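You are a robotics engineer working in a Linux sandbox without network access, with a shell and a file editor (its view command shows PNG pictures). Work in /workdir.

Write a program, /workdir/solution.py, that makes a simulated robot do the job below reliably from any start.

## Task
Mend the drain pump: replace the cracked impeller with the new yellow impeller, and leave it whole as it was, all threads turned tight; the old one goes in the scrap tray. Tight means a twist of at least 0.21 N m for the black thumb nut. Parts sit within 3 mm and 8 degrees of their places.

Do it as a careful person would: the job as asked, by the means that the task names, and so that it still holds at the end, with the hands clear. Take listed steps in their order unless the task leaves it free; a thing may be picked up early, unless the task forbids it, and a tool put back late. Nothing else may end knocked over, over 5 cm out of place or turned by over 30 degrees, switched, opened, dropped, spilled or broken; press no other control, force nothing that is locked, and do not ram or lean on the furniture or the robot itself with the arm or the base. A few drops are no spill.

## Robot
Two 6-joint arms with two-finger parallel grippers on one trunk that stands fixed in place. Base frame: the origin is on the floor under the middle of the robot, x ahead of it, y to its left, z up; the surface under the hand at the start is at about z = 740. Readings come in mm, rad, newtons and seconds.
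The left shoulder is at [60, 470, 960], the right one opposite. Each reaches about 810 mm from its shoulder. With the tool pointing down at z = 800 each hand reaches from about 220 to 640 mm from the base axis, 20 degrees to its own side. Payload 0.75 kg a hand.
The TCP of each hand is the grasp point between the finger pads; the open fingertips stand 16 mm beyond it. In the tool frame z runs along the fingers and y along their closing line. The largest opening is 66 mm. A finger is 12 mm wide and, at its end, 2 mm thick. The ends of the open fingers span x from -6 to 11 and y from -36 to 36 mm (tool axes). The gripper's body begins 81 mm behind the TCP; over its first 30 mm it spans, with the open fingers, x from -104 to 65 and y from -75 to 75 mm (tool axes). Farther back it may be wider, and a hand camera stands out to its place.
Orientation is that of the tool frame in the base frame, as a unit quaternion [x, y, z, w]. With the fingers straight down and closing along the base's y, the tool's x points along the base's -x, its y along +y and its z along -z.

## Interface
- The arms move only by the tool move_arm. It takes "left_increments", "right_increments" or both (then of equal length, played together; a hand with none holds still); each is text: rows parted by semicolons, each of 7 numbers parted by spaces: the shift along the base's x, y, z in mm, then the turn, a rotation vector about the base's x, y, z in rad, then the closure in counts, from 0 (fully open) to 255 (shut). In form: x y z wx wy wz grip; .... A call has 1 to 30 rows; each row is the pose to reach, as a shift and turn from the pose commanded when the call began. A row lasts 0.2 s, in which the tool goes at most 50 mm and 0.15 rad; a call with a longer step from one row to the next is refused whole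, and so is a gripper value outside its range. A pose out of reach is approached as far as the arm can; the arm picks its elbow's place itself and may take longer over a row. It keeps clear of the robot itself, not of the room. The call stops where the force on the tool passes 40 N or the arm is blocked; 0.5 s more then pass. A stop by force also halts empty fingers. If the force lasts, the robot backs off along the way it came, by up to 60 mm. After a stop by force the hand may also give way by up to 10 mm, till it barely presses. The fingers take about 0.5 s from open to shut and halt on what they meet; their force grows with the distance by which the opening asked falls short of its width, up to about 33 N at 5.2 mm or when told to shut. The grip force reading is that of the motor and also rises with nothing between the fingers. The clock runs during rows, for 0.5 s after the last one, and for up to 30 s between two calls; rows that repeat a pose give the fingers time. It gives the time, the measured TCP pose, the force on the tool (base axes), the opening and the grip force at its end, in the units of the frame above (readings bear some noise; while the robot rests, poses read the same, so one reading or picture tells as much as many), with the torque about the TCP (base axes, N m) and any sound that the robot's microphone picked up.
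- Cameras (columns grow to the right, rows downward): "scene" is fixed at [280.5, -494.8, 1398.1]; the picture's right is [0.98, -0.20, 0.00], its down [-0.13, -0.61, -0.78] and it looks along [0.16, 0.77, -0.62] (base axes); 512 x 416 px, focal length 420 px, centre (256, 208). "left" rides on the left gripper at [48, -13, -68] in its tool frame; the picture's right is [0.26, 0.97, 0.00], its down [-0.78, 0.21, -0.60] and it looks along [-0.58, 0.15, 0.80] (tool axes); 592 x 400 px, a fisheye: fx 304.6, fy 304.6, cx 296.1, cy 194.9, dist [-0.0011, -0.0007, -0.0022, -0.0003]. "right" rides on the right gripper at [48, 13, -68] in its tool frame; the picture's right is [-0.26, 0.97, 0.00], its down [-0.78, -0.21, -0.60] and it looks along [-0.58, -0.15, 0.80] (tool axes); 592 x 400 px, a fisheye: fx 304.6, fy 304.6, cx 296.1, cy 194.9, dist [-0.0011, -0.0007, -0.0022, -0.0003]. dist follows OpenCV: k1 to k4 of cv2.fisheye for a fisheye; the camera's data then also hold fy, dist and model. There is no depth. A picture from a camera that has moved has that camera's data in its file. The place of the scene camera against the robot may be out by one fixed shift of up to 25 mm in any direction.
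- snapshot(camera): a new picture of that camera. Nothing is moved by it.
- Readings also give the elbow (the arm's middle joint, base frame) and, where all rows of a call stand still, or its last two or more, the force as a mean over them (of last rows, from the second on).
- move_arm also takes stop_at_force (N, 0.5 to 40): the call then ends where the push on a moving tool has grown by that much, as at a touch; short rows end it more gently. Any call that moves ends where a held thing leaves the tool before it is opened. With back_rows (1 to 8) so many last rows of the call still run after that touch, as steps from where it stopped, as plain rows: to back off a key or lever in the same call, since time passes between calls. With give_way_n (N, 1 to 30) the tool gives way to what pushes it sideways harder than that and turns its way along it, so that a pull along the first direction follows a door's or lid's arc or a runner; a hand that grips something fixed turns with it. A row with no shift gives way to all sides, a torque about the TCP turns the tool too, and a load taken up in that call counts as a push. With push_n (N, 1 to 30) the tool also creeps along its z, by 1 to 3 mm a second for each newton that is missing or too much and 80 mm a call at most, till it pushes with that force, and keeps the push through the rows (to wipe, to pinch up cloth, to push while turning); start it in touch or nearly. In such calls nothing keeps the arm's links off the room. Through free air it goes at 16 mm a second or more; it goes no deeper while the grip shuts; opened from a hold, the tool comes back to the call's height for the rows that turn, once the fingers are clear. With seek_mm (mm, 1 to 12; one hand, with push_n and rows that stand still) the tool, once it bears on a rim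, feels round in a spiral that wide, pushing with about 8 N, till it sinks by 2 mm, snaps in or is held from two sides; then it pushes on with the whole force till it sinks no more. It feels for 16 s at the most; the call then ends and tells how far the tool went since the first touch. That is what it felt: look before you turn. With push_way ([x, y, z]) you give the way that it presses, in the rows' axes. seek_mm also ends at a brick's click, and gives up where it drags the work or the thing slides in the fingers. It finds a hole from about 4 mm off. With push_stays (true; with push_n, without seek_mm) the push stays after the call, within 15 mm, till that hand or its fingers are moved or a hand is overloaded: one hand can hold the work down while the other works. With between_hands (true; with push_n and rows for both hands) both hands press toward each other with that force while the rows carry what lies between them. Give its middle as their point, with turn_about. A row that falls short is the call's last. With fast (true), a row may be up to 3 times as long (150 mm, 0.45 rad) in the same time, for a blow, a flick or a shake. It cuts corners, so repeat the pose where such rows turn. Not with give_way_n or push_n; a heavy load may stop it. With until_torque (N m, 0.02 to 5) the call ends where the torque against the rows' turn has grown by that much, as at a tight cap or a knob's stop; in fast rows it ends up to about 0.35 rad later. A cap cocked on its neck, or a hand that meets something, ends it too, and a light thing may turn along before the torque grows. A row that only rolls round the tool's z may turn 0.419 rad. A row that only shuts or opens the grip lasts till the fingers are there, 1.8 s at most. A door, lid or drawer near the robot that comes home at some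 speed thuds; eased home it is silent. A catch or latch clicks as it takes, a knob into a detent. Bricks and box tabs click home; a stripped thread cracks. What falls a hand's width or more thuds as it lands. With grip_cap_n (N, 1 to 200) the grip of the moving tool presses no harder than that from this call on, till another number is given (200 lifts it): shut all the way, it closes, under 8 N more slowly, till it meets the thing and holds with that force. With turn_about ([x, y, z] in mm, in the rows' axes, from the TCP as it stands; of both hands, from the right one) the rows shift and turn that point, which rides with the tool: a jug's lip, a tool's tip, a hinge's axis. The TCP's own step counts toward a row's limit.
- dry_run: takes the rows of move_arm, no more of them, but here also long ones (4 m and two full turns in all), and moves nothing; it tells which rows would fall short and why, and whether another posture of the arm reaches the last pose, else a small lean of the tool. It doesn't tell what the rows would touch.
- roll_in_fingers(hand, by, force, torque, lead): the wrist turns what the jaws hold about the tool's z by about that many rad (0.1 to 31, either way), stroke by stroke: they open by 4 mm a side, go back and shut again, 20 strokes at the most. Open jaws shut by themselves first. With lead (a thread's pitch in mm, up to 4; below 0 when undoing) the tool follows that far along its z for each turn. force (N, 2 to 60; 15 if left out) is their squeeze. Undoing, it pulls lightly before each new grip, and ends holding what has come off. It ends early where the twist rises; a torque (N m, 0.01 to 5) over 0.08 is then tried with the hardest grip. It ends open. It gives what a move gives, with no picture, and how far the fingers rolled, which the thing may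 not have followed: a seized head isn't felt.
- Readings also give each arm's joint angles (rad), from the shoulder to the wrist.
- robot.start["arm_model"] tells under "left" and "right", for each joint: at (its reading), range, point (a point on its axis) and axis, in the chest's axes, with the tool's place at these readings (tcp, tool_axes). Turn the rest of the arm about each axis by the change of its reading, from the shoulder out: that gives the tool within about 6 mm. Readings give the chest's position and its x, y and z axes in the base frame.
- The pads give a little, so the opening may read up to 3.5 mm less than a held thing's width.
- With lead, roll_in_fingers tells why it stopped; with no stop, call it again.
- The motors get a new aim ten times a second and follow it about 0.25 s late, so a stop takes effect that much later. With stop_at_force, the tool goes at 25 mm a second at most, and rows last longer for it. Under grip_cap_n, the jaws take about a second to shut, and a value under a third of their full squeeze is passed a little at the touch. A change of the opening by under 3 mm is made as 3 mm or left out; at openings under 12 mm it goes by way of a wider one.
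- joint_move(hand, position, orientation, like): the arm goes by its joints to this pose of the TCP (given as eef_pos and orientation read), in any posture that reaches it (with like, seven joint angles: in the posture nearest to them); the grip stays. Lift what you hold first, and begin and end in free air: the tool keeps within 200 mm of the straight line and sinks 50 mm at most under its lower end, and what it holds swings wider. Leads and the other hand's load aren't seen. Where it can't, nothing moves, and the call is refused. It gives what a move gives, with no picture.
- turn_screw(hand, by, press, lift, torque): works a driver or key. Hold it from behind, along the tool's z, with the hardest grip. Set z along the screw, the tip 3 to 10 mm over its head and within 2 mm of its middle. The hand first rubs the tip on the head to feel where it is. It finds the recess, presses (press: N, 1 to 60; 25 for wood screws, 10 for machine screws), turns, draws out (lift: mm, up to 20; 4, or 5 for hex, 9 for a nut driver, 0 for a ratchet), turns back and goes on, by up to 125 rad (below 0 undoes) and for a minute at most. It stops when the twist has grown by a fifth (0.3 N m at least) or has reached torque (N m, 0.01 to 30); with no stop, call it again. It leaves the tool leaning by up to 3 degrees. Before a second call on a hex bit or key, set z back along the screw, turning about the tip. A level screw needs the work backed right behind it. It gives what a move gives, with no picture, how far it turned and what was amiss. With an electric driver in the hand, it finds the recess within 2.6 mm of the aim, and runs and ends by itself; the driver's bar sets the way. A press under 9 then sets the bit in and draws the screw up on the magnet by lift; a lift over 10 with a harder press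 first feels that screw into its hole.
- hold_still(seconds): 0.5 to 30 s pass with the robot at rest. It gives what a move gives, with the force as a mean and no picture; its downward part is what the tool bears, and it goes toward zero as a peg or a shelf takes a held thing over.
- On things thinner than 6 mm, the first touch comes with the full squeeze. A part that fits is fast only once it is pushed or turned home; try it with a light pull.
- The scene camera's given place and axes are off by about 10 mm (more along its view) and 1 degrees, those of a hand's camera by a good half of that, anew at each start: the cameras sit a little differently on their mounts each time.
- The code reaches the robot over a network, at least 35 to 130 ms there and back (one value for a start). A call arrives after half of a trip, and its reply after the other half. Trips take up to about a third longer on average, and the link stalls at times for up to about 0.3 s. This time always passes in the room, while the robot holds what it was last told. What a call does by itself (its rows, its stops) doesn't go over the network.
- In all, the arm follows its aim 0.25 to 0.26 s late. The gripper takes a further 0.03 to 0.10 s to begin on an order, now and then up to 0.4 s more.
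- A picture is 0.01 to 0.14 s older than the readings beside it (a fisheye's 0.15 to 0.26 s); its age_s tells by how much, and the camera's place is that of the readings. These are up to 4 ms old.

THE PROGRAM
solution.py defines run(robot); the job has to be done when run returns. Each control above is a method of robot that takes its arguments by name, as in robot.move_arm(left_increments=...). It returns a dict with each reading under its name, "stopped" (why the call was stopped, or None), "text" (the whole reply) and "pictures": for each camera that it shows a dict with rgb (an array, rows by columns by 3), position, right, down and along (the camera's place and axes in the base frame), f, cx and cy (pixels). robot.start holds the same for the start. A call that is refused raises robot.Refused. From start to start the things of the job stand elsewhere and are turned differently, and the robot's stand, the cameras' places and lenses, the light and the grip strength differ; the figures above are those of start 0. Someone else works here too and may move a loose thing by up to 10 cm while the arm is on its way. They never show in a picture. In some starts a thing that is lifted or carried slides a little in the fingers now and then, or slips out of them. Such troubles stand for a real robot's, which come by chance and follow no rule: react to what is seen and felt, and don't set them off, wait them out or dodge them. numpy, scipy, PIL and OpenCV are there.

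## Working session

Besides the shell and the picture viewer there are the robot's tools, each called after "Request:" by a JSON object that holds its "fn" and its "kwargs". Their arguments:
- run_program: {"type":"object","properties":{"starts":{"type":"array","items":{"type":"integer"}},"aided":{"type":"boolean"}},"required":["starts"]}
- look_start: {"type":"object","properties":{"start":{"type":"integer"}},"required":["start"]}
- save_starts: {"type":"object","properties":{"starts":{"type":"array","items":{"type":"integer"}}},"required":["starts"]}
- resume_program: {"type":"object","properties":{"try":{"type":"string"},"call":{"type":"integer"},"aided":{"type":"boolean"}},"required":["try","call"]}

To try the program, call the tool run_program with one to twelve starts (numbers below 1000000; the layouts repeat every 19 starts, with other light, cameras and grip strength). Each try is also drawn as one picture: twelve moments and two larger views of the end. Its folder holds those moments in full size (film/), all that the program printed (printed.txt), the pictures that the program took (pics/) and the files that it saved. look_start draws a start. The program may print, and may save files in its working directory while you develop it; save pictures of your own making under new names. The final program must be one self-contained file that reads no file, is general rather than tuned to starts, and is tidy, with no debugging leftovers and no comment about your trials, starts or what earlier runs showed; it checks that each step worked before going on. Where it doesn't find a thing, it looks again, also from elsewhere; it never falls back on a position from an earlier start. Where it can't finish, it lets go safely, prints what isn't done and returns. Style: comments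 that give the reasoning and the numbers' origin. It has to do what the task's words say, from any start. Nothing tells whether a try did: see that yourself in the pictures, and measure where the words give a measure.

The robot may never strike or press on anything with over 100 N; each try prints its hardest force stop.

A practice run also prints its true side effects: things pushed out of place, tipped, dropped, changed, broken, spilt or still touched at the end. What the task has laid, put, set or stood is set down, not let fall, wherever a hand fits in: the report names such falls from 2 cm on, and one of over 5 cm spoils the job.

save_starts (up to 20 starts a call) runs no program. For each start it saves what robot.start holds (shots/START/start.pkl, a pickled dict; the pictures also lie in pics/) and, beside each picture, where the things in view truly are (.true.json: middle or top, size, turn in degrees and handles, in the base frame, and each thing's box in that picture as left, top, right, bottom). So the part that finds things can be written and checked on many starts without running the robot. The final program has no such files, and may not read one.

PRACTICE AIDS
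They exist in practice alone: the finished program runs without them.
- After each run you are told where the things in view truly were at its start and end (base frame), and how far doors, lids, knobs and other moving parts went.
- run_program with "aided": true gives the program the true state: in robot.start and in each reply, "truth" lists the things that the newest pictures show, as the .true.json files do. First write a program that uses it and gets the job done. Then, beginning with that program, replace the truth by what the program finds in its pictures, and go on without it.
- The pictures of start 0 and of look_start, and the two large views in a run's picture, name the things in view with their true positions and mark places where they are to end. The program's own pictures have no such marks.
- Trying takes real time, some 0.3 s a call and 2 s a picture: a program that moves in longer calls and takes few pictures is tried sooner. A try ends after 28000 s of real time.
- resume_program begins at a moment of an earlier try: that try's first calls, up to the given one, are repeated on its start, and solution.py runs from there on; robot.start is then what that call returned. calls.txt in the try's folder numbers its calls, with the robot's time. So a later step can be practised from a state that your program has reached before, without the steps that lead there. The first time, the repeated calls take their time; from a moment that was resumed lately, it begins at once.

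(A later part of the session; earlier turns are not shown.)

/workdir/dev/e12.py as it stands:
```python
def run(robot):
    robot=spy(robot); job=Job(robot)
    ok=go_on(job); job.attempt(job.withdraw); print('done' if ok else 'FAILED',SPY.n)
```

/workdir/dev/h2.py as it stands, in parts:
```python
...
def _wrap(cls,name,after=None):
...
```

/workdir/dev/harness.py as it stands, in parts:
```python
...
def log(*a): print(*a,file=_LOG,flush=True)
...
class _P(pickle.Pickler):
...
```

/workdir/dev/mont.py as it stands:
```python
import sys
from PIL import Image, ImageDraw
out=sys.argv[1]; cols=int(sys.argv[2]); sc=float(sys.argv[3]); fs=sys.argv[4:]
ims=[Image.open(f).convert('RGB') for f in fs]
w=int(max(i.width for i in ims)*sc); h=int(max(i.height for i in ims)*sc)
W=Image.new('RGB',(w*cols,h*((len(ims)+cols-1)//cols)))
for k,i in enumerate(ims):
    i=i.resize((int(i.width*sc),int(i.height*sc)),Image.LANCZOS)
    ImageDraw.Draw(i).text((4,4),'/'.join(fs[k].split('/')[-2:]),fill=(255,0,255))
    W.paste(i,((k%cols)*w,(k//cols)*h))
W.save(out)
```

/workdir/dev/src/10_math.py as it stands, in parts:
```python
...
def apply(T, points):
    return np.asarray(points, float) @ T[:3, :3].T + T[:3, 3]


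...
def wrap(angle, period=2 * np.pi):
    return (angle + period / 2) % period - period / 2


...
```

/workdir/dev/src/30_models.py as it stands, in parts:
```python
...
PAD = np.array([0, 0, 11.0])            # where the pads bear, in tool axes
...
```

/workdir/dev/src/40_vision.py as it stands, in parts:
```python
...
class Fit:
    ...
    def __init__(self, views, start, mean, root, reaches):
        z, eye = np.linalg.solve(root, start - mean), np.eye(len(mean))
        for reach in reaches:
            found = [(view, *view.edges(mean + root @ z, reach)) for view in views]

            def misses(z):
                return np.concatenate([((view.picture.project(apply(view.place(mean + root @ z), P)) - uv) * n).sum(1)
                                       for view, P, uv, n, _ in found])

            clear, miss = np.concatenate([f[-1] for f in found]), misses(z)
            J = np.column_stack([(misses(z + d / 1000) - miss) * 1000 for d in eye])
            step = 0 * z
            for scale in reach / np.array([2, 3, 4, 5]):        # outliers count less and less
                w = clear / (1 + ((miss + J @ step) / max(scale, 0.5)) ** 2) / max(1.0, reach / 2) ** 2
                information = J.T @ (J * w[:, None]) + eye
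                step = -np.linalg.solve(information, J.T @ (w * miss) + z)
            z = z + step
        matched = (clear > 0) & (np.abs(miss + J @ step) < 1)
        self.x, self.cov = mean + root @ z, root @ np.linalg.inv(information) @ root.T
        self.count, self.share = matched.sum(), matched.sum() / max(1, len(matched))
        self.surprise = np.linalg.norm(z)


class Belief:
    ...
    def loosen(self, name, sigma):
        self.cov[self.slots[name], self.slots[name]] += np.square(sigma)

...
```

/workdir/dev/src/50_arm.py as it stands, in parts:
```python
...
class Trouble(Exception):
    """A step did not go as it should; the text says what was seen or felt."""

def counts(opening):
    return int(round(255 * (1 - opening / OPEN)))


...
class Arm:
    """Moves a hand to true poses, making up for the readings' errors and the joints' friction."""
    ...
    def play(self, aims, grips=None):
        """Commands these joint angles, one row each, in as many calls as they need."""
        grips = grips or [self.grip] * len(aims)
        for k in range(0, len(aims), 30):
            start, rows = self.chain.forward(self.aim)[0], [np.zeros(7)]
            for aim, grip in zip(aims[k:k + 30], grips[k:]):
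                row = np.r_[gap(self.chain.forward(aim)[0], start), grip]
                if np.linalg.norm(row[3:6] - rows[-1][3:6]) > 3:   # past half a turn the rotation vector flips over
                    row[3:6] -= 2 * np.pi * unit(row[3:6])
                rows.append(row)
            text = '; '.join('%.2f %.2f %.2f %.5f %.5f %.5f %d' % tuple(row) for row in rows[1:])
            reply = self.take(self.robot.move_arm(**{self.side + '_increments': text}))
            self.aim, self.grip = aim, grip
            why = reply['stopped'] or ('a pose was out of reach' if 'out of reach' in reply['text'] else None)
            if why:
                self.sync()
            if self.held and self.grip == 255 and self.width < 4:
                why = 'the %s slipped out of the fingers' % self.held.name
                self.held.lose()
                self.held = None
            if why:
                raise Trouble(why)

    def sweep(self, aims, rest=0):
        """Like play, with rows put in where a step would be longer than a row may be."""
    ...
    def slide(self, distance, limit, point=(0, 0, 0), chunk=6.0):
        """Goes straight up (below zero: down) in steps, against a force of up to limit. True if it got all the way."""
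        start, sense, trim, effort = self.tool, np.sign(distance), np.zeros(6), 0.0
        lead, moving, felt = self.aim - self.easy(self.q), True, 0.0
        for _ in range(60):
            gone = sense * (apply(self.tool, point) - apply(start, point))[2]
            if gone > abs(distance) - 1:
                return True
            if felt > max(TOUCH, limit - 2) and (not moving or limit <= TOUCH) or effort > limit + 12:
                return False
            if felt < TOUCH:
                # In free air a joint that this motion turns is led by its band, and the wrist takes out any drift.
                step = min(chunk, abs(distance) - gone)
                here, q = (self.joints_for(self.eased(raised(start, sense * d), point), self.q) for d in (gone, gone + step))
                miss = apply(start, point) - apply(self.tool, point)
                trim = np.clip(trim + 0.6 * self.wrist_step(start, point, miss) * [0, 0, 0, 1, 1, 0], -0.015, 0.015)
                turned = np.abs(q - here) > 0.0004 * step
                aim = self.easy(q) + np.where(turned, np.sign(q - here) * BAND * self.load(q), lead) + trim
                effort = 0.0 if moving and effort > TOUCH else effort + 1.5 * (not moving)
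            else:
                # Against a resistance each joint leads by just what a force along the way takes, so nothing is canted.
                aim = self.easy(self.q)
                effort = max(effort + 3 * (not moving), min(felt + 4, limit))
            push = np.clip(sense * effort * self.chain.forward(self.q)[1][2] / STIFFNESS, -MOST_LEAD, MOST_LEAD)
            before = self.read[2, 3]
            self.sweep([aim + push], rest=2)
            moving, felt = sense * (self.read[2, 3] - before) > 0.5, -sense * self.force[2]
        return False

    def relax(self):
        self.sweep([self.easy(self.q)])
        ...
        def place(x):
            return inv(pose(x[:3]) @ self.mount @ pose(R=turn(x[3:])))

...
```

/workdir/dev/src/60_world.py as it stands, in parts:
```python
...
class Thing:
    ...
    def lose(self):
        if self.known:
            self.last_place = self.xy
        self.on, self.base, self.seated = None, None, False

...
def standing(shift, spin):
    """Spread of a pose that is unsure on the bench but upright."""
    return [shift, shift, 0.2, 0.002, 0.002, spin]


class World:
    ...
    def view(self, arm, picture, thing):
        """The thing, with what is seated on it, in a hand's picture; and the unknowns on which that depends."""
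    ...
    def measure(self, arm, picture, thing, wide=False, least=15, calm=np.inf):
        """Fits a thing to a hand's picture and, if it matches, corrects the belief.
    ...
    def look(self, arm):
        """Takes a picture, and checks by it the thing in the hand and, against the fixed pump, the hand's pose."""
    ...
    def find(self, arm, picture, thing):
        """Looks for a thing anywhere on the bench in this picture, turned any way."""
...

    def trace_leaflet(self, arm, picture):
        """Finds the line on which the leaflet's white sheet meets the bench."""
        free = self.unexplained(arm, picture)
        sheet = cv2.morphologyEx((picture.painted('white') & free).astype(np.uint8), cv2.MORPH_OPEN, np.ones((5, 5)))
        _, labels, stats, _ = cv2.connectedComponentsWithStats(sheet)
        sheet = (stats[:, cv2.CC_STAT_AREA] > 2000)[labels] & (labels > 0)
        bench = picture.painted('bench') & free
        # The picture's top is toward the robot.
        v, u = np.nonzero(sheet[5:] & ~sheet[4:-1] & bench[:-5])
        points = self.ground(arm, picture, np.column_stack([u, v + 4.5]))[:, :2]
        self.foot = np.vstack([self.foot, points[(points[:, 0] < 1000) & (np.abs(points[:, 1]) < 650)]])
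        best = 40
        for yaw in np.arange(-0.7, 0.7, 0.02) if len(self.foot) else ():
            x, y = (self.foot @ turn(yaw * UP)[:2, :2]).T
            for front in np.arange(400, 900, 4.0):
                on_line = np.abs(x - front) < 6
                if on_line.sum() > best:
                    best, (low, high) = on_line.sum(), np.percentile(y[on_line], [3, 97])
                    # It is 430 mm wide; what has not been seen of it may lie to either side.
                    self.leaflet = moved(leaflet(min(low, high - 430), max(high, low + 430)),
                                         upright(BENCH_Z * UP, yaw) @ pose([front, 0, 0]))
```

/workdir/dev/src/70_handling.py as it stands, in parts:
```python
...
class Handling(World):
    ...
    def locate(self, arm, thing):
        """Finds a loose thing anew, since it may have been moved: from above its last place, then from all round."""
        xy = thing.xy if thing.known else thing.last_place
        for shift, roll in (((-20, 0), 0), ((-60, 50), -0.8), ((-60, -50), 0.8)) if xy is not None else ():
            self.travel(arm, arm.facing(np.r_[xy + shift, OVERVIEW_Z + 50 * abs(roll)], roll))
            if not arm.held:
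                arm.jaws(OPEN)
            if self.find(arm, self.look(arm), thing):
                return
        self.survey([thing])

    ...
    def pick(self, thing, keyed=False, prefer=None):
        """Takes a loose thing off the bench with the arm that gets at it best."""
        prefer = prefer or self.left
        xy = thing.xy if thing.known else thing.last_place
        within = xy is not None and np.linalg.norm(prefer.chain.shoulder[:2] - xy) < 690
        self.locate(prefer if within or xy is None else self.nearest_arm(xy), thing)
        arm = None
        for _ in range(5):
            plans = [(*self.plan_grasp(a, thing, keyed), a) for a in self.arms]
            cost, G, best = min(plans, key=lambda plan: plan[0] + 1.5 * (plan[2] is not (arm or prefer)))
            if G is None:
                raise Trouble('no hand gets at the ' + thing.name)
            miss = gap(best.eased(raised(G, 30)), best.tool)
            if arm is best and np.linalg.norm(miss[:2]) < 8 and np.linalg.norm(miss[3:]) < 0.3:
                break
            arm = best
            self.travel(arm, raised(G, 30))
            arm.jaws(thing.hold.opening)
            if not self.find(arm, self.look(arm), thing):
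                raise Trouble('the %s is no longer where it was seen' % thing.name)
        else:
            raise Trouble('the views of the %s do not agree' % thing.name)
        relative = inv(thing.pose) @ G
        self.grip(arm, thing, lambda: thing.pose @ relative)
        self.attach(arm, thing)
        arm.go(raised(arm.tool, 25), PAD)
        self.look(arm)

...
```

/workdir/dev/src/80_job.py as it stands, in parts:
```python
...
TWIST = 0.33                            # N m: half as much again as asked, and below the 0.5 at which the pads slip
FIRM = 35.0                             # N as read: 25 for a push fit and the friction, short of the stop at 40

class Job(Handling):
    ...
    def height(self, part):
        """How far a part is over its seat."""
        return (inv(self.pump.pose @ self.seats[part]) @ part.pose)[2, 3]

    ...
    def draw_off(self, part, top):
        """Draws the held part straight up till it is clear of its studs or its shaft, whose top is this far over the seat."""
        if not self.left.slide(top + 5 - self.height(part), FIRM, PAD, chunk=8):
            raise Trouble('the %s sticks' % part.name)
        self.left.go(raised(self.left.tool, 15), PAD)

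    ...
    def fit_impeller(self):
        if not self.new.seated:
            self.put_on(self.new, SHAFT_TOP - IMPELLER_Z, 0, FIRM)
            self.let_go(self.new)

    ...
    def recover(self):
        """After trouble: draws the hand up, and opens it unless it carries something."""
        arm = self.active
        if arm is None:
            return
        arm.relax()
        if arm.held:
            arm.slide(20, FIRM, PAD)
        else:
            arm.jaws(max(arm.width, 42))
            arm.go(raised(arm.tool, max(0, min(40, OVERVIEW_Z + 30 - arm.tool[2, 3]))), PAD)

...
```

Request:
{"fn": "run_program", "kwargs": {"starts": [0,1,2,3,5,6], "aided": true}}

```text
start 0: the program ran to its end; ended at 752 s after 537 calls; force stops 0; side effects: none; picture: runs/025_start0/film.png
truly, at the start (base frame, mm): yellow impeller middle [388.0, 189.0, 754.0], turned 108.0 degrees; pump housing middle [556.0, 250.0, 846.0], turned -90.0 degrees; black thumb nut middle [528.0, 304.0, 856.0], turned -90.0 degrees; black thumb nut middle [528.0, 196.0, 856.0], turned -90.0 degrees; drain scrap top [448.0, -67.0, 744.0], turned -57.0 degrees; scrap tray middle [448.0, -67.0, 755.0], turned -57.0 degrees
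truly, at the end (base frame, mm): pump housing middle [557.0, 250.0, 846.0], turned -90.0 degrees; black thumb nut middle [528.0, 304.0, 856.0], turned 132.0 degrees; black thumb nut middle [528.0, 196.0, 856.0], turned 175.0 degrees; cracked impeller middle [450.0, -63.0, 758.0], turned -149.0 degrees; drain scrap top [448.0, -67.0, 744.0], turned -57.0 degrees; scrap tray middle [448.0, -67.0, 755.0], turned -57.0 degrees
done 537

start 1: the program ran to its end; ended at 816 s after 556 calls; force stops 0; side effects: none; picture: runs/025_start1/film.png
truly, at the start (base frame, mm): yellow impeller middle [352.0, 189.0, 754.0], turned -167.0 degrees; pump housing middle [556.0, 200.0, 846.0], turned -90.0 degrees; black thumb nut middle [528.0, 254.0, 856.0], turned -90.0 degrees; black thumb nut middle [528.0, 146.0, 856.0], turned -90.0 degrees; drain scrap top [470.0, -30.0, 744.0], turned -167.0 degrees; scrap tray middle [470.0, -30.0, 755.0], turned -167.0 degrees
truly, at the end (base frame, mm): pump housing middle [557.0, 200.0, 846.0], turned -90.0 degrees; black thumb nut middle [528.0, 254.0, 856.0], turned 134.0 degrees; black thumb nut middle [528.0, 146.0, 856.0], turned 176.0 degrees; cracked impeller middle [470.0, -31.0, 758.0], turned -148.0 degrees; drain scrap top [470.0, -30.0, 744.0], turned -167.0 degrees; scrap tray middle [470.0, -30.0, 755.0], turned -167.0 degrees
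done 556

start 2: the program ran to its end; ended at 785 s after 566 calls; force stops 1, the hardest at 42 N; side effects: none; picture: runs/025_start2/film.png
truly, at the start (base frame, mm): yellow impeller middle [619.0, 124.0, 754.0], turned -129.0 degrees; pump housing middle [506.0, 200.0, 846.0], turned -90.0 degrees; black thumb nut middle [478.0, 254.0, 856.0], turned -90.0 degrees; black thumb nut middle [478.0, 146.0, 856.0], turned -90.0 degrees; drain scrap top [460.0, -163.0, 744.0], turned -117.0 degrees; scrap tray middle [460.0, -163.0, 755.0], turned -117.0 degrees
truly, at the end (base frame, mm): pump housing middle [507.0, 199.0, 846.0], turned -91.0 degrees; black thumb nut middle [478.0, 254.0, 856.0], turned 145.0 degrees; black thumb nut middle [478.0, 146.0, 856.0], turned 177.0 degrees; cracked impeller middle [461.0, -160.0, 758.0], turned -137.0 degrees; drain scrap top [460.0, -163.0, 744.0], turned -117.0 degrees; scrap tray middle [460.0, -163.0, 755.0], turned -117.0 degrees
Trouble: stopped in row 3 (left hand): the force on the tool passed its limit at 42 N (the readings are from after the stop); the commanded pose is now the measured one
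done 566

start 3: the program ran to its end; ended at 808 s after 570 calls; force stops 1, the hardest at 40 N; side effects: none; picture: runs/025_start3/film.png
truly, at the start (base frame, mm): yellow impeller middle [355.0, 121.0, 754.0], turned 161.0 degrees; pump housing middle [506.0, 150.0, 846.0], turned -90.0 degrees; black thumb nut middle [478.0, 204.0, 856.0], turned -90.0 degrees; black thumb nut middle [478.0, 96.0, 856.0], turned -90.0 degrees; cracked impeller middle [490.0, 150.0, 836.0], turned -90.0 degrees; drain scrap top [402.0, -120.0, 744.0], turned 48.0 degrees; scrap tray middle [402.0, -120.0, 755.0], turned 48.0 degrees
truly, at the end (base frame, mm): yellow impeller middle [490.0, 150.0, 836.0], turned -1.0 degrees; pump housing middle [507.0, 150.0, 846.0], turned -90.0 degrees; black thumb nut middle [478.0, 204.0, 856.0], turned -174.0 degrees; black thumb nut middle [478.0, 96.0, 856.0], turned 171.0 degrees; cracked impeller middle [403.0, -122.0, 758.0], turned -132.0 degrees; drain scrap top [402.0, -120.0, 744.0], turned 48.0 degrees; scrap tray middle [402.0, -120.0, 755.0], turned 48.0 degrees
Trouble: stopped in row 3 (left hand): the force on the tool passed its limit at 40 N (the readings are from after the stop); the commanded pose is now the measured one
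Trouble: the second thumb nut is not between the fingers
done 570

start 5: the program ran to its end; ended at 785 s after 558 calls; force stops 0; side effects: none; picture: runs/025_start5/film.png
truly, at the start (base frame, mm): yellow impeller middle [311.0, 147.0, 754.0], turned -126.0 degrees; pump housing middle [506.0, 150.0, 846.0], turned -90.0 degrees; black thumb nut middle [478.0, 204.0, 856.0], turned -90.0 degrees; black thumb nut middle [478.0, 96.0, 856.0], turned -90.0 degrees; drain scrap top [395.0, -93.0, 744.0], turned -87.0 degrees; scrap tray middle [395.0, -93.0, 755.0], turned -87.0 degrees
truly, at the end (base frame, mm): pump housing middle [507.0, 150.0, 846.0], turned -90.0 degrees; black thumb nut middle [478.0, 204.0, 856.0], turned 176.0 degrees; black thumb nut middle [478.0, 96.0, 856.0], turned 129.0 degrees; cracked impeller middle [398.0, -92.0, 758.0], turned -135.0 degrees; drain scrap top [395.0, -93.0, 744.0], turned -87.0 degrees; scrap tray middle [395.0, -93.0, 755.0], turned -87.0 degrees
Trouble: the first thumb nut stops 8 mm short of its seat
Trouble: the second thumb nut is not between the fingers
Trouble: the second thumb nut is no longer where it was seen
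done 558

start 6: the program ran to its end; ended at 629 s after 428 calls; force stops 1, the hardest at 41 N; side effects: none; picture: runs/025_start6/film.png
truly, at the start (base frame, mm): yellow impeller middle [405.0, 190.0, 754.0], turned -60.0 degrees; pump housing middle [556.0, 200.0, 846.0], turned -90.0 degrees; black thumb nut middle [528.0, 254.0, 856.0], turned -90.0 degrees; black thumb nut middle [528.0, 146.0, 856.0], turned -90.0 degrees; drain scrap top [594.0, -168.0, 744.0], turned -88.0 degrees; scrap tray middle [594.0, -168.0, 755.0], turned -88.0 degrees
truly, at the end (base frame, mm): yellow impeller middle [540.0, 200.0, 837.0], turned -166.0 degrees; pump housing middle [418.0, 484.0, 768.0], turned -60.0 degrees; black thumb nut middle [526.0, 373.0, 748.0], turned 49.0 degrees; black thumb nut middle [394.0, 311.0, 748.0], turned 42.0 degrees; cracked impeller middle [593.0, -165.0, 758.0], turned -146.0 degrees; drain scrap top [594.0, -168.0, 744.0], turned -88.0 degrees; scrap tray middle [594.0, -168.0, 755.0], turned -88.0 degrees
Trouble: stopped in row 3 (left hand): the force on the tool passed its limit at 41 N (the readings are from after the stop); the commanded pose is now the measured one
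Trouble: the pump housing is no longer where it was seen
Trouble: the pump housing is no longer where it was seen
Trouble: the pump housing is no longer where it was seen
Trouble: the pump housing is no longer where it was seen
Trouble: the pump housing is no longer where it was seen
Trouble: the pump housing is no longer where it was seen
NOT DONE put the housing back
FAILED 428
```

```bash
cd /workdir/dev; cat > why.sh <<'EOF'
#!/bin/bash
# why.sh run_dir [before] [after] : step lines round each trouble
grep -E '^(>|!|===)' /workdir/runs/$1/log.txt | grep -vE 'travel|regrip|look (left|right) ->  $' | grep -B${2:-5} -A${3:-3} '^!' | sed -e "s/array(//g; s/\]), /] /g; s/  */ /g; s/\.0,/,/g; s/\.0\]/]/g" | cut -c1-${4:-220}
EOF
chmod +x why.sh; for s in 2 3; do ./why.sh 025_start$s 4 4; echo ======; done; ./why.sh 025_start5 6 5
```

```text
> #282 (2) look left -> ('yellow impeller', 'local', [ 0.3, -0.2, 31.9] [ -0., -0., -90.] 'rel', [-3.5, -1.3, 40.4] [('yellow im', [486, 198, 875], 90, 0), ('cracked i', [461, -160, 758], -137, 0)])
> #285 (2) look left -> ('yellow impeller', 'local', [ 0.4, -0.2, 31.7] [ -0., 0., -90.] 'rel', [-1.9, 0.2, 19.9] [('yellow im', [488, 200, 854], 90, 1), ('cracked i', [461, -160, 758], -137, 0)])
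> #286 (1) settle -> [ 0.1 -0.2 0.8]
> #293 (7) slide -8.2 35.0 -> True ([-2.47, 0.89, 16.61] [486.9, 203.8, 864.4]))
! #301 441s in slide -16.8 35.0 : stopped in row 3 (left hand): the force on the tool passed its limit at 42 N (the readings are from after the stop); the commanded pose is now the measured one
> #310 (8) slide 20.0 35.0 -> True ([ 1.88, -1.49, -7.12] [500.6, 195.3, 912.6]))
> #313 (2) look left -> ('yellow impeller', 'local', [ 0.4, -0.2, 31.1] [ -0., 0., -90.] 'rel', [-0.8, -1.7, 45.5] [('yellow im', [489, 198, 880], 89, 0), ('cracked i', [461, -160, 758], -137, 0)])
> #316 (2) look left -> ('yellow impeller', 'local', [ 0.4, -0.2, 31. ] [ -0., 0., -90.] 'rel', [-0.6, -0.8, 22.3] [('yellow im', [489, 199, 857], 89, 0), ('cracked i', [461, -160, 758], -137, 0)])
> #318 (2) settle -> [-0.4 -0. -0.6]
======
> #274 (2) look left -> ('yellow impeller', 'local', [ 0.1, -0.1, 31.5] [ -0., -1., -90.] 'rel', [ 2.4, 0.9, 43.6] [('yellow im', [492, 150, 879], 0, 1), ('cracked i', [403, -122, 758], -132, 0)])
> #277 (2) look left -> ('yellow impeller', 'local', [ 0.2, -0.1, 31.4] [ -0., -1., -90.] 'rel', [-0. , 1.5, 21.6] [('yellow im', [490, 151, 856], 0, 1), ('cracked i', [403, -122, 758], -132, 0)])
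> #287 (10) settle -> [-0. 0.1 -0.4]
> #292 (5) slide -9.4 35.0 -> True ([ 1.65, -0.61, 14.48] [490. , 154.5, 861.8]))
! #300 446s in slide -14.8 35.0 : stopped in row 3 (left hand): the force on the tool passed its limit at 40 N (the readings are from after the stop); the commanded pose is now the measured one
> #309 (8) slide 20.0 35.0 -> True ([ 3.75, -1.93, -11.71] [501.3, 145.2, 912.3]))
> #312 (2) look left -> ('yellow impeller', 'local', [ 0.1, -0.1, 31.2] [ -0., -1., -90.] 'rel', [-0.2, 2. , 42.5] [('yellow im', [489, 152, 877], 0, 1), ('cracked i', [403, -122, 758], -132, 0)])
> #315 (2) look left -> ('yellow impeller', 'local', [ 0.1, -0.2, 31.3] [ 0., -1., -90.] 'rel', [-0.6, -0. , 19.4] [('yellow im', [489, 150, 854], -1, 1), ('cracked i', [403, -122, 758], -132, 0)])
> #315 (0) settle -> [0.6 0. 1.1]
--
> #426 (2) settle -> [ 0.1 -0.3 -0.8]
=== step 9 screw on the second nut
> #473 (0) find left second thumb nut -> True ([340.4, 241.2, 740. ] 4, [('black thu', [478, 204, 856], -174, 0), ('black thu', [340, 236, 748], 22, 0)])
> #477 (0) find left second thumb nut -> True ([339.8, 241.7, 740. ] 7, [('black thu', [478, 204, 856], -174, 0), ('black thu', [340, 236, 748], 22, 0)])
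! #480 678s in grip left second thumb nut : the second thumb nut is not between the fingers
> #487 (0) find left second thumb nut -> True ([341.5, 242.1, 740. ] 2, [('black thu', [478, 204, 856], -174, 0), ('black thu', [340, 236, 748], 22, 0)])
> #491 (0) find left second thumb nut -> True ([340.9, 242.3, 740. ] -5, [('black thu', [478, 204, 856], -174, 0), ('black thu', [340, 236, 748], 22, 0)])
> #496 (2) settle -> [ 0.9 -0. -0. ]
> #497 (6) grip left second thumb nut -> 
======
> #353 (17) pick first thumb nut -> 
> #356 (2) look left -> ('first thumb nut', 'local', [-0.1, 0.1, 21.4] [ -0., 0., -19.] 'rel', [ 2.2, 0.2, 43.1] [('black thu', [481, 204, 900], 179, 1), ('black thu', [333, 258, 748], 18, 0)])
> #359 (2) look left -> ('first thumb nut', 'local', [-0. , 0.1, 21.4] [ 0., 0., -18.] 'rel', [ 0.2, -1. , 20.6] [('black thu', [479, 203, 877], 179, 0), ('black thu', [333, 258, 748], 18, 0)])
> #360 (1) settle -> [-0.4 0.4 -1.6]
> #364 (4) slide -10.6 10.0 -> False ([ 3.92, -2.41, 12.22] [485.2, 207. , 882.8]))
> #367 (2) look left -> ('first thumb nut', 'local', [-0. , 0.1, 21.4] [ 0., 0., -18.] 'rel', [ 1.2, -1.3, 13.8] [('black thu', [480, 203, 870], 179, 0), ('black thu', [333, 258, 748], 18, 0)])
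! #367 528s in put_on first thumb nut 14.0 6.0 10.0 2.9: the first thumb nut stops 8 mm short of its seat
> #371 (3) slide 20.0 35.0 -> True ([-0.4 , 0.53, -4.47] [485.6, 206.7, 903.2]))
> #374 (2) look left -> ('first thumb nut', 'local', [ 0.1, 0.1, 21.6] [ 0., 1., -18.] 'rel', [ 0.3, -0.4, 42.1] [('black thu', [479, 204, 898], 177, 0), ('black thu', [333, 258, 748], 18, 0)])
> #377 (2) look left -> ('first thumb nut', 'local', [ 0.1, 0. , 22.1] [ 0., 1., -18.] 'rel', [ 0.2, 1.3, 19. ] [('black thu', [478, 205, 875], 177, 0), ('black thu', [333, 258, 748], 18, 0)])
> #378 (1) settle -> [0.4 0.4 0.8]
> #380 (2) slide -8.2 10.0 -> True ([ 0.78, -0.53, 2.57] [484.5, 207.3, 879.6]))
--
> #385 (2) look left -> ('first thumb nut', 'local', [ 0. , 0. , 22.3] [ 0., 1., -18.] 'rel', [-0.5, -0.3, 5.8] [('black thu', [478, 204, 862], 178, 0), ('black thu', [333, 258, 748], 18, 0)])
> #385 (14) put_on first thumb nut 14.0 6.0 10.0 2.9 -> 
> #389 (1) settle -> [-0.5 -0.1 0.4]
=== step 9 screw on the second nut
> #443 (0) find left second thumb nut -> True ([339. , 261.5, 740. ] 2, [('black thu', [478, 204, 856], 176, 0), ('black thu', [333, 258, 748], 18, 0)])
> #447 (0) find left second thumb nut -> True ([338.3, 261.8, 740. ] -1, [('black thu', [478, 204, 856], 176, 0), ('black thu', [333, 258, 748], 18, 0)])
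! #450 639s in grip left second thumb nut : the second thumb nut is not between the fingers
> #457 (0) find left second thumb nut -> True ([339.7, 261.7, 740. ] 4, [('black thu', [478, 204, 856], 176, 0), ('black thu', [333, 258, 748], 18, 0)])
> #461 (0) find left second thumb nut -> False [('black thu', [478, 204, 856], 176, 0), ('black thu', [333, 258, 748], 18, 0)]
! #461 651s in pick second thumb nut: the second thumb nut is no longer where it was seen
> #468 (0) find left second thumb nut -> True ([340. , 261.7, 740. ] 3, [('black thu', [478, 204, 856], 176, 0), ('black thu', [333, 258, 748], 18, 0)])
> #472 (0) find left second thumb nut -> True ([339.2, 262.2, 740. ] -1, [('black thu', [478, 204, 856], 176, 0), ('black thu', [333, 258, 748], 18, 0)])
> #477 (2) settle -> [ 0.8 -0.2 -0.6]
> #478 (6) grip left second thumb nut -> 
> #481 (2) look left -> ('second thumb nut', 'local', [-0.3, 0.1, 21.8] [ 0., 0., -36.] 'rel', [-147.9, 162.2, -84. ] [('black thu', [478, 204, 856], 176, 0), ('black thu', [332, 257, 773], 18, 0)])
```

```bash
cd /workdir/dev; ./why.sh 025_start6 5 3 | head -30; cd /workdir/runs/025_start6; grep -A40 'step 7' log.txt | grep -v lead | cut -c1-200
```

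```text
> #266 (19) pick yellow impeller -> 
> #269 (2) look left -> ('yellow impeller', 'local', [ 0. , 0.2, 30.6] [ -1., -1., -90.] 'rel', [ 1.9, 0.8, 45.6] [('yellow im', [542, 201, 881], -179, 0), ('cracked i', [593, -165, 758], -146, 0)])
> #272 (2) look left -> ('yellow impeller', 'local', [ 0.1, 0.2, 30.6] [ -1., -1., -90.] 'rel', [ 0.3, 2. , 21.2] [('yellow im', [540, 202, 856], -171, 0), ('cracked i', [593, -165, 758], -146, 0)])
> #278 (6) settle -> [-0.5 0. 0.1]
> #283 (5) slide -8.9 35.0 -> True ([ 5.32, -2.99, 19.11] [535. , 202.9, 861.7]))
! #291 426s in slide -15.3 35.0 : stopped in row 3 (left hand): the force on the tool passed its limit at 41 N (the readings are from after the stop); the commanded pose is now the measured one
> #301 (9) slide 20.0 35.0 -> True ([ 2.82, -1.81, -2.85] [552.8, 194.2, 923.5]))
> #304 (2) look left -> ('yellow impeller', 'local', [ 0.1, 0.2, 30.6] [ -1., -1., -90.] 'rel', [ 0.6, 0.5, 41.3] [('yellow im', [540, 200, 878], -168, 8), ('cracked i', [593, -165, 758], -146, 0)])
> #307 (2) look left -> ('yellow impeller', 'local', [ 0.1, 0.2, 30.6] [ -1., -1., -90.] 'rel', [-1.5, 0.6, 22.1] [('yellow im', [538, 201, 859], -168, 8), ('cracked i', [593, -165, 758], -146, 0)])
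--
> #332 (0) find left pump housing -> False [('pump hous', [418, 484, 768], -60, 0)]
> #336 (0) find left pump housing -> False [('pump hous', [418, 484, 768], -60, 0)]
> #340 (0) find left pump housing -> False [('pump hous', [418, 484, 768], -60, 0)]
> #344 (0) find left pump housing -> True ([397. , 479.5, 740. ] 31, [('pump hous', [418, 484, 768], -60, 0)])
> #348 (0) find left pump housing -> False [('pump hous', [418, 484, 768], -60, 0)]
! #348 503s in pick pump housing: the pump housing is no longer where it was seen
> #355 (0) find left pump housing -> False [('pump hous', [418, 484, 768], -60, 0)]
> #359 (0) find left pump housing -> True ([398.1, 479.3, 740.1] 30, [('pump hous', [418, 484, 768], -60, 0)])
> #363 (0) find left pump housing -> False [('pump hous', [418, 484, 768], -60, 0)]
! #363 526s in pick pump housing: the pump housing is no longer where it was seen
> #370 (0) find left pump housing -> False [('pump hous', [418, 484, 768], -60, 0)]
> #374 (0) find left pump housing -> False [('pump hous', [418, 484, 768], -60, 0)]
> #378 (0) find left pump housing -> True ([397.6, 478.8, 740. ] 30, [('pump hous', [418, 484, 768], -60, 0)])
> #382 (0) find left pump housing -> False [('pump hous', [418, 484, 768], -60, 0)]
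! #382 555s in pick pump housing: the pump housing is no longer where it was seen
> #389 (0) find left pump housing -> False [('pump hous', [418, 484, 768], -60, 0)]
> #393 (0) find left pump housing -> True ([397.5, 479.3, 740. ] 30, [('pump hous', [418, 484, 768], -60, 0)])
> #397 (0) find left pump housing -> False [('pump hous', [418, 484, 768], -60, 0)]
! #397 578s in pick pump housing: the pump housing is no longer where it was seen
> #404 (0) find left pump housing -> False [('pump hous', [418, 484, 768], -60, 0)]
=== step 7 put the housing back
  #329 472.4 move_arm l  p[384.8, 464.5, 899.6] w33.5 g0.0 F[5.4, 0.2, -0.8] T[0.03, 0.1, -0.08]  ['stops so far: 1, the hardest at 41 N']
> #329 (1) travel left  ->  
  #330 473.5 move_arm l  p[384.6, 464.7, 900.1] w65.5 g0.1 F[6.8, -0.9, -0.5] T[-0.01, 0.14, -0.06]  ['stops so far: 1, the hardest at 41 N']
    meas pump FAILED
> #332 (2) look left ->  
    fit/0332_084 share 0.05 n 7 surprise 0.2
    fit/0332_085 share 0.06 n 8 surprise 0.2
    fit/0332_086 share 0.05 n 8 surprise 0.3
    fit/0332_087 share 0.06 n 9 surprise 0.1
> #332 (0) find left  pump housing -> False [('pump hous', [418.0, 484.0, 768.0], -60.0, 0)]
  #333 478.4 move_arm l  p[345.3, 515.2, 940.6] w65.5 g0.0 F[6.0, -0.9, 0.7] T[0.05, 0.08, 0.07]  ['stops so far: 1, the hardest at 41 N']
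> #333 (1) travel left  ->  
  #334 479.3 move_arm l  p[345.3, 515.2, 940.6] w65.5 g0.0 F[5.6, 0.1, 0.5] T[-0.02, 0.07, 0.06]  ['stops so far: 1, the hardest at 41 N']
    fit/0336_088 share 0.89 n 87 surprise 0.5
    meas pump change [-0.37 -0.06 -0.09] [-0.   -0.03 -0.  ] at [535.98 202.98 739.77] [ 0.14 -0.28  0.25]
> #336 (2) look left ->  
    fit/0336_089 share 0.05 n 6 surprise 1.0
    fit/0336_090 share 0.03 n 4 surprise 0.2
    fit/0336_091 share 0.08 n 9 surprise 0.1
    fit/0336_092 share 0.05 n 5 surprise 0.1
> #336 (0) find left  pump housing -> False [('pump hous', [418.0, 484.0, 768.0], -60.0, 0)]
  #337 485.3 move_arm l  p[344.5, 413.8, 939.2] w65.5 g0.0 F[-3.8, 1.1, -0.9] T[-0.01, 0.09, -0.04]  ['stops so far: 1, the hardest at 41 N']
> #337 (1) travel left  ->  
  #338 486.2 move_arm l  p[344.5, 413.8, 939.2] w65.5 g0.1 F[-4.0, 1.8, -0.6] T[0.05, 0.12, -0.05]  ['stops so far: 1, the hardest at 41 N']
    fit/0340_093 share 0.96 n 52 surprise 0.6
    meas pump change [-0.33 -0.14  0.11] [ 0.01  0.01 -0.03] at [536.02 203.01 739.77] [ 0.13 -0.28  0.25]
> #340 (2) look left ->  
    fit/0340_094 share 0.49 n 51 surprise 1.4
    fit/0340_095 share 0.50 n 54 surprise 0.8
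    fit/0340_096 share 0.49 n 51 surprise 1.9
    fit/0340_097 share 0.38 n 42 surprise 1.1
> #340 (0) find left  pump housing -> False [('pump hous', [418.0, 484.0, 768.0], -60.0, 0)]
  #341 492.6 move_arm l  p[432.1, 100.2, 1027.6] w65.5 g0.1 F[-7.0, 7.2, -4.1] T[-0.06, -0.07, 0.0]  ['stops so far: 1, the hardest at 41 N']
```

```bash
cd /workdir/runs; python3 ../dev/mont.py /tmp/m.png 3 0.45 025_start6/fit/0332_084.jpg 025_start6/fit/0336_089.jpg 025_start6/fit/0340_094.jpg $(ls 025_start6/fit/0348_* | head -1) $(ls 025_start3/fit/0480_* | tail -1) $(ls 025_start5/fit/0450_* | tail -1) $(ls 025_start5/fit/0461_* | tail -1) $(ls 025_start5/fit/0457_* | tail -1) $(ls 025_start6/fit/0307_* | head -1); grep -E 'fit/0480' 025_start3/log.txt; grep -E 'fit/04(50|61)' 025_start5/log.txt
```

```text
    fit/0480_118 share 0.90 n 76 surprise 1.9
    fit/0480_119 share 0.54 n 49 surprise 1.0
    fit/0480_120 share 0.56 n 50 surprise 1.0
    fit/0450_124 share 0.91 n 77 surprise 1.7
    fit/0450_125 share 0.58 n 54 surprise 1.2
    fit/0450_126 share 0.58 n 54 surprise 1.3
    fit/0461_130 share 0.90 n 83 surprise 2.0
    fit/0461_131 share 0.69 n 53 surprise 0.8
    fit/0461_132 share 0.00 n 0 surprise 0.0
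```

View /tmp/m.png

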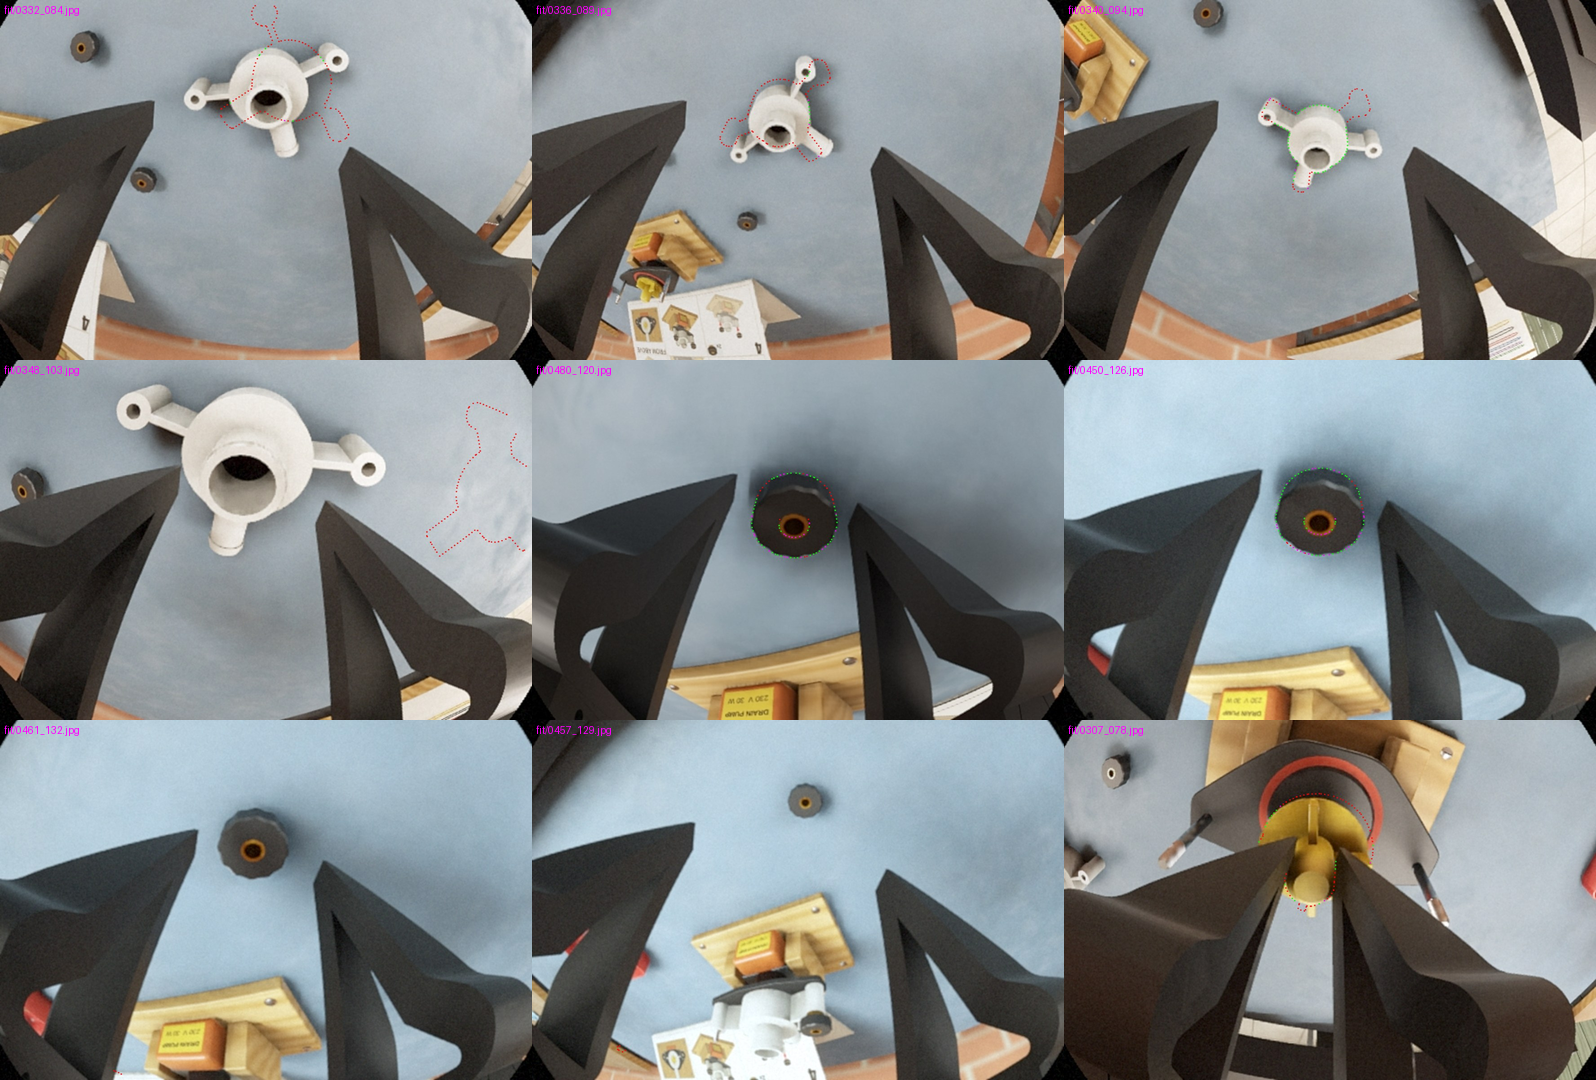

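```bash
cd /workdir/dev; python3 - <<'EOF'
p='src/50_arm.py'; s=open(p).read()
s=s.replace('''def counts(opening):''','''class Stopped(Trouble):
    """The robot has cut a move short."""


def counts(opening):''')
s=s.replace('''                why = 'the %s slipped out of the fingers' % self.held.name
                self.held.lose()
                self.held = None
            if why:
                raise Trouble(why)
''','''                thing, self.held = self.held, None
                thing.lose()
                raise Trouble('the %s slipped out of the fingers' % thing.name)
            if why:
                raise Stopped(why)
''')
s=s.replace('''            self.sweep([aim + push], rest=2)
''','''            try:
                self.sweep([aim + push], rest=2)
            except Stopped:
                return False
''')
open(p,'w').write(s)
p='src/80_job.py'; s=open(p).read()
s=s.replace("FIRM = 35.0                             # N as read: 25 for a push fit and the friction, short of the stop at 40",
"PUSH, PULL = 32.0, 36.0                 # N as read: 25 for a push fit and the joints' friction, short of the stop at 40")
s=s.replace("self.height(part), FIRM, PAD, chunk=8","self.height(part), PULL, PAD, chunk=8").replace("IMPELLER_Z, 0, FIRM)","IMPELLER_Z, 0, PUSH)").replace("arm.slide(20, FIRM, PAD)","arm.slide(20, PULL, PAD)")
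open(p,'w').write(s)
p='src/70_handling.py'; s=open(p).read()
s=s.replace('''            if self.find(arm, self.look(arm), thing):
                return
''','''            if self.refind(arm, self.look(arm), thing):
                return
''').replace("if not self.find(arm, self.look(arm), thing):","if not self.refind(arm, self.look(arm), thing):")
open(p,'w').write(s)
p='src/60_world.py'; s=open(p).read()
s=s.replace('''    def trace_leaflet(''','''    def refind(self, arm, picture, thing):
        """Looks for a loose thing where it was, and failing that anywhere in the picture."""
        if thing.known:
            self.belief.loosen(thing.name, standing(4, 0.1))
            fit = self.measure(arm, picture, thing)
            if fit and fit.share > 0.75:
                return True
        return self.find(arm, picture, thing)

    def trace_leaflet(''')
open(p,'w').write(s)
p='src/40_vision.py'; s=open(p).read()
s=s.replace('''        matched = (clear > 0) & (np.abs(miss + J @ step) < 1)
''','''        # Close up, the shapes' own error of some 0.3 mm shows, as at the lobes of a nut.
        blur = np.concatenate([0.3 * view.picture.f[0] / np.linalg.norm(apply(view.place(mean + root @ z), P), axis=1)
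                               for view, P, *_ in found])
        matched = (clear > 0) & (np.abs(miss + J @ step) < np.hypot(1, blur))
''')
open(p,'w').write(s)
EOF
cat >> h2.py <<'EOF'
def _keep(name):
    f=getattr(World,name)
    def g(self,arm,picture,thing):
        if not getattr(picture,'kept',None)==thing.name:
            picture.kept=thing.name; os.makedirs('finds',exist_ok=True)
            saved=[a.reply for a in self.arms]
            for a in self.arms: a.reply=None
            with open('finds/%04d_%s.pkl'%(SPY.n,thing.name.replace(' ','_')),'wb') as fh: _P(fh).dump((self,arm,picture.data,thing,SPY.truth))
            for a,r in zip(self.arms,saved): a.reply=r
        return f(self,arm,picture,thing)
    setattr(World,name,g)
_keep('find'); _keep('refind'); _wrap(World,'refind',_th)
_last={}
def _watch(r):
    tcps=[np.array(r[s+'_eef_pos']) for s in ('left','right')] if 'left_eef_pos' in r else None
    if tcps is None: return
    for t in r.get('truth') or []:
        if 'tilt' not in t or 'nut' in t['name']: continue
        c=np.array(t['centre']); near=min(np.linalg.norm(c-p) for p in tcps)<70
        o=_last.get(t['name'])
        if o and not o[3] and not near and (np.linalg.norm(c-o[0])>4 or abs(wrap(t['yaw']-o[1],360))>5): log('~ #%d moved'%SPY.n,t['name'],o[0],o[1],'->',c,t['yaw'],t['tilt'],'since',o[4])
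        _last[t['name']]=(c,t['yaw'],t['tilt'],near,SPY.n)
_tk=Arm.take
def _take(self,reply):
    if 'SPY' in globals(): _watch(reply)
    return _tk(self,reply)
Arm.take=_take
EOF
sed -i "s/'^(>|!|===)'/'^(>|!|===|~)'/" why.sh; ./mk.sh e12.py; df -h /workdir | tail -1; du -sh /workdir/runs
```

```text
/dev/vda        252G  3.2G   78G   4% /
1.3G	/workdir/runs
```

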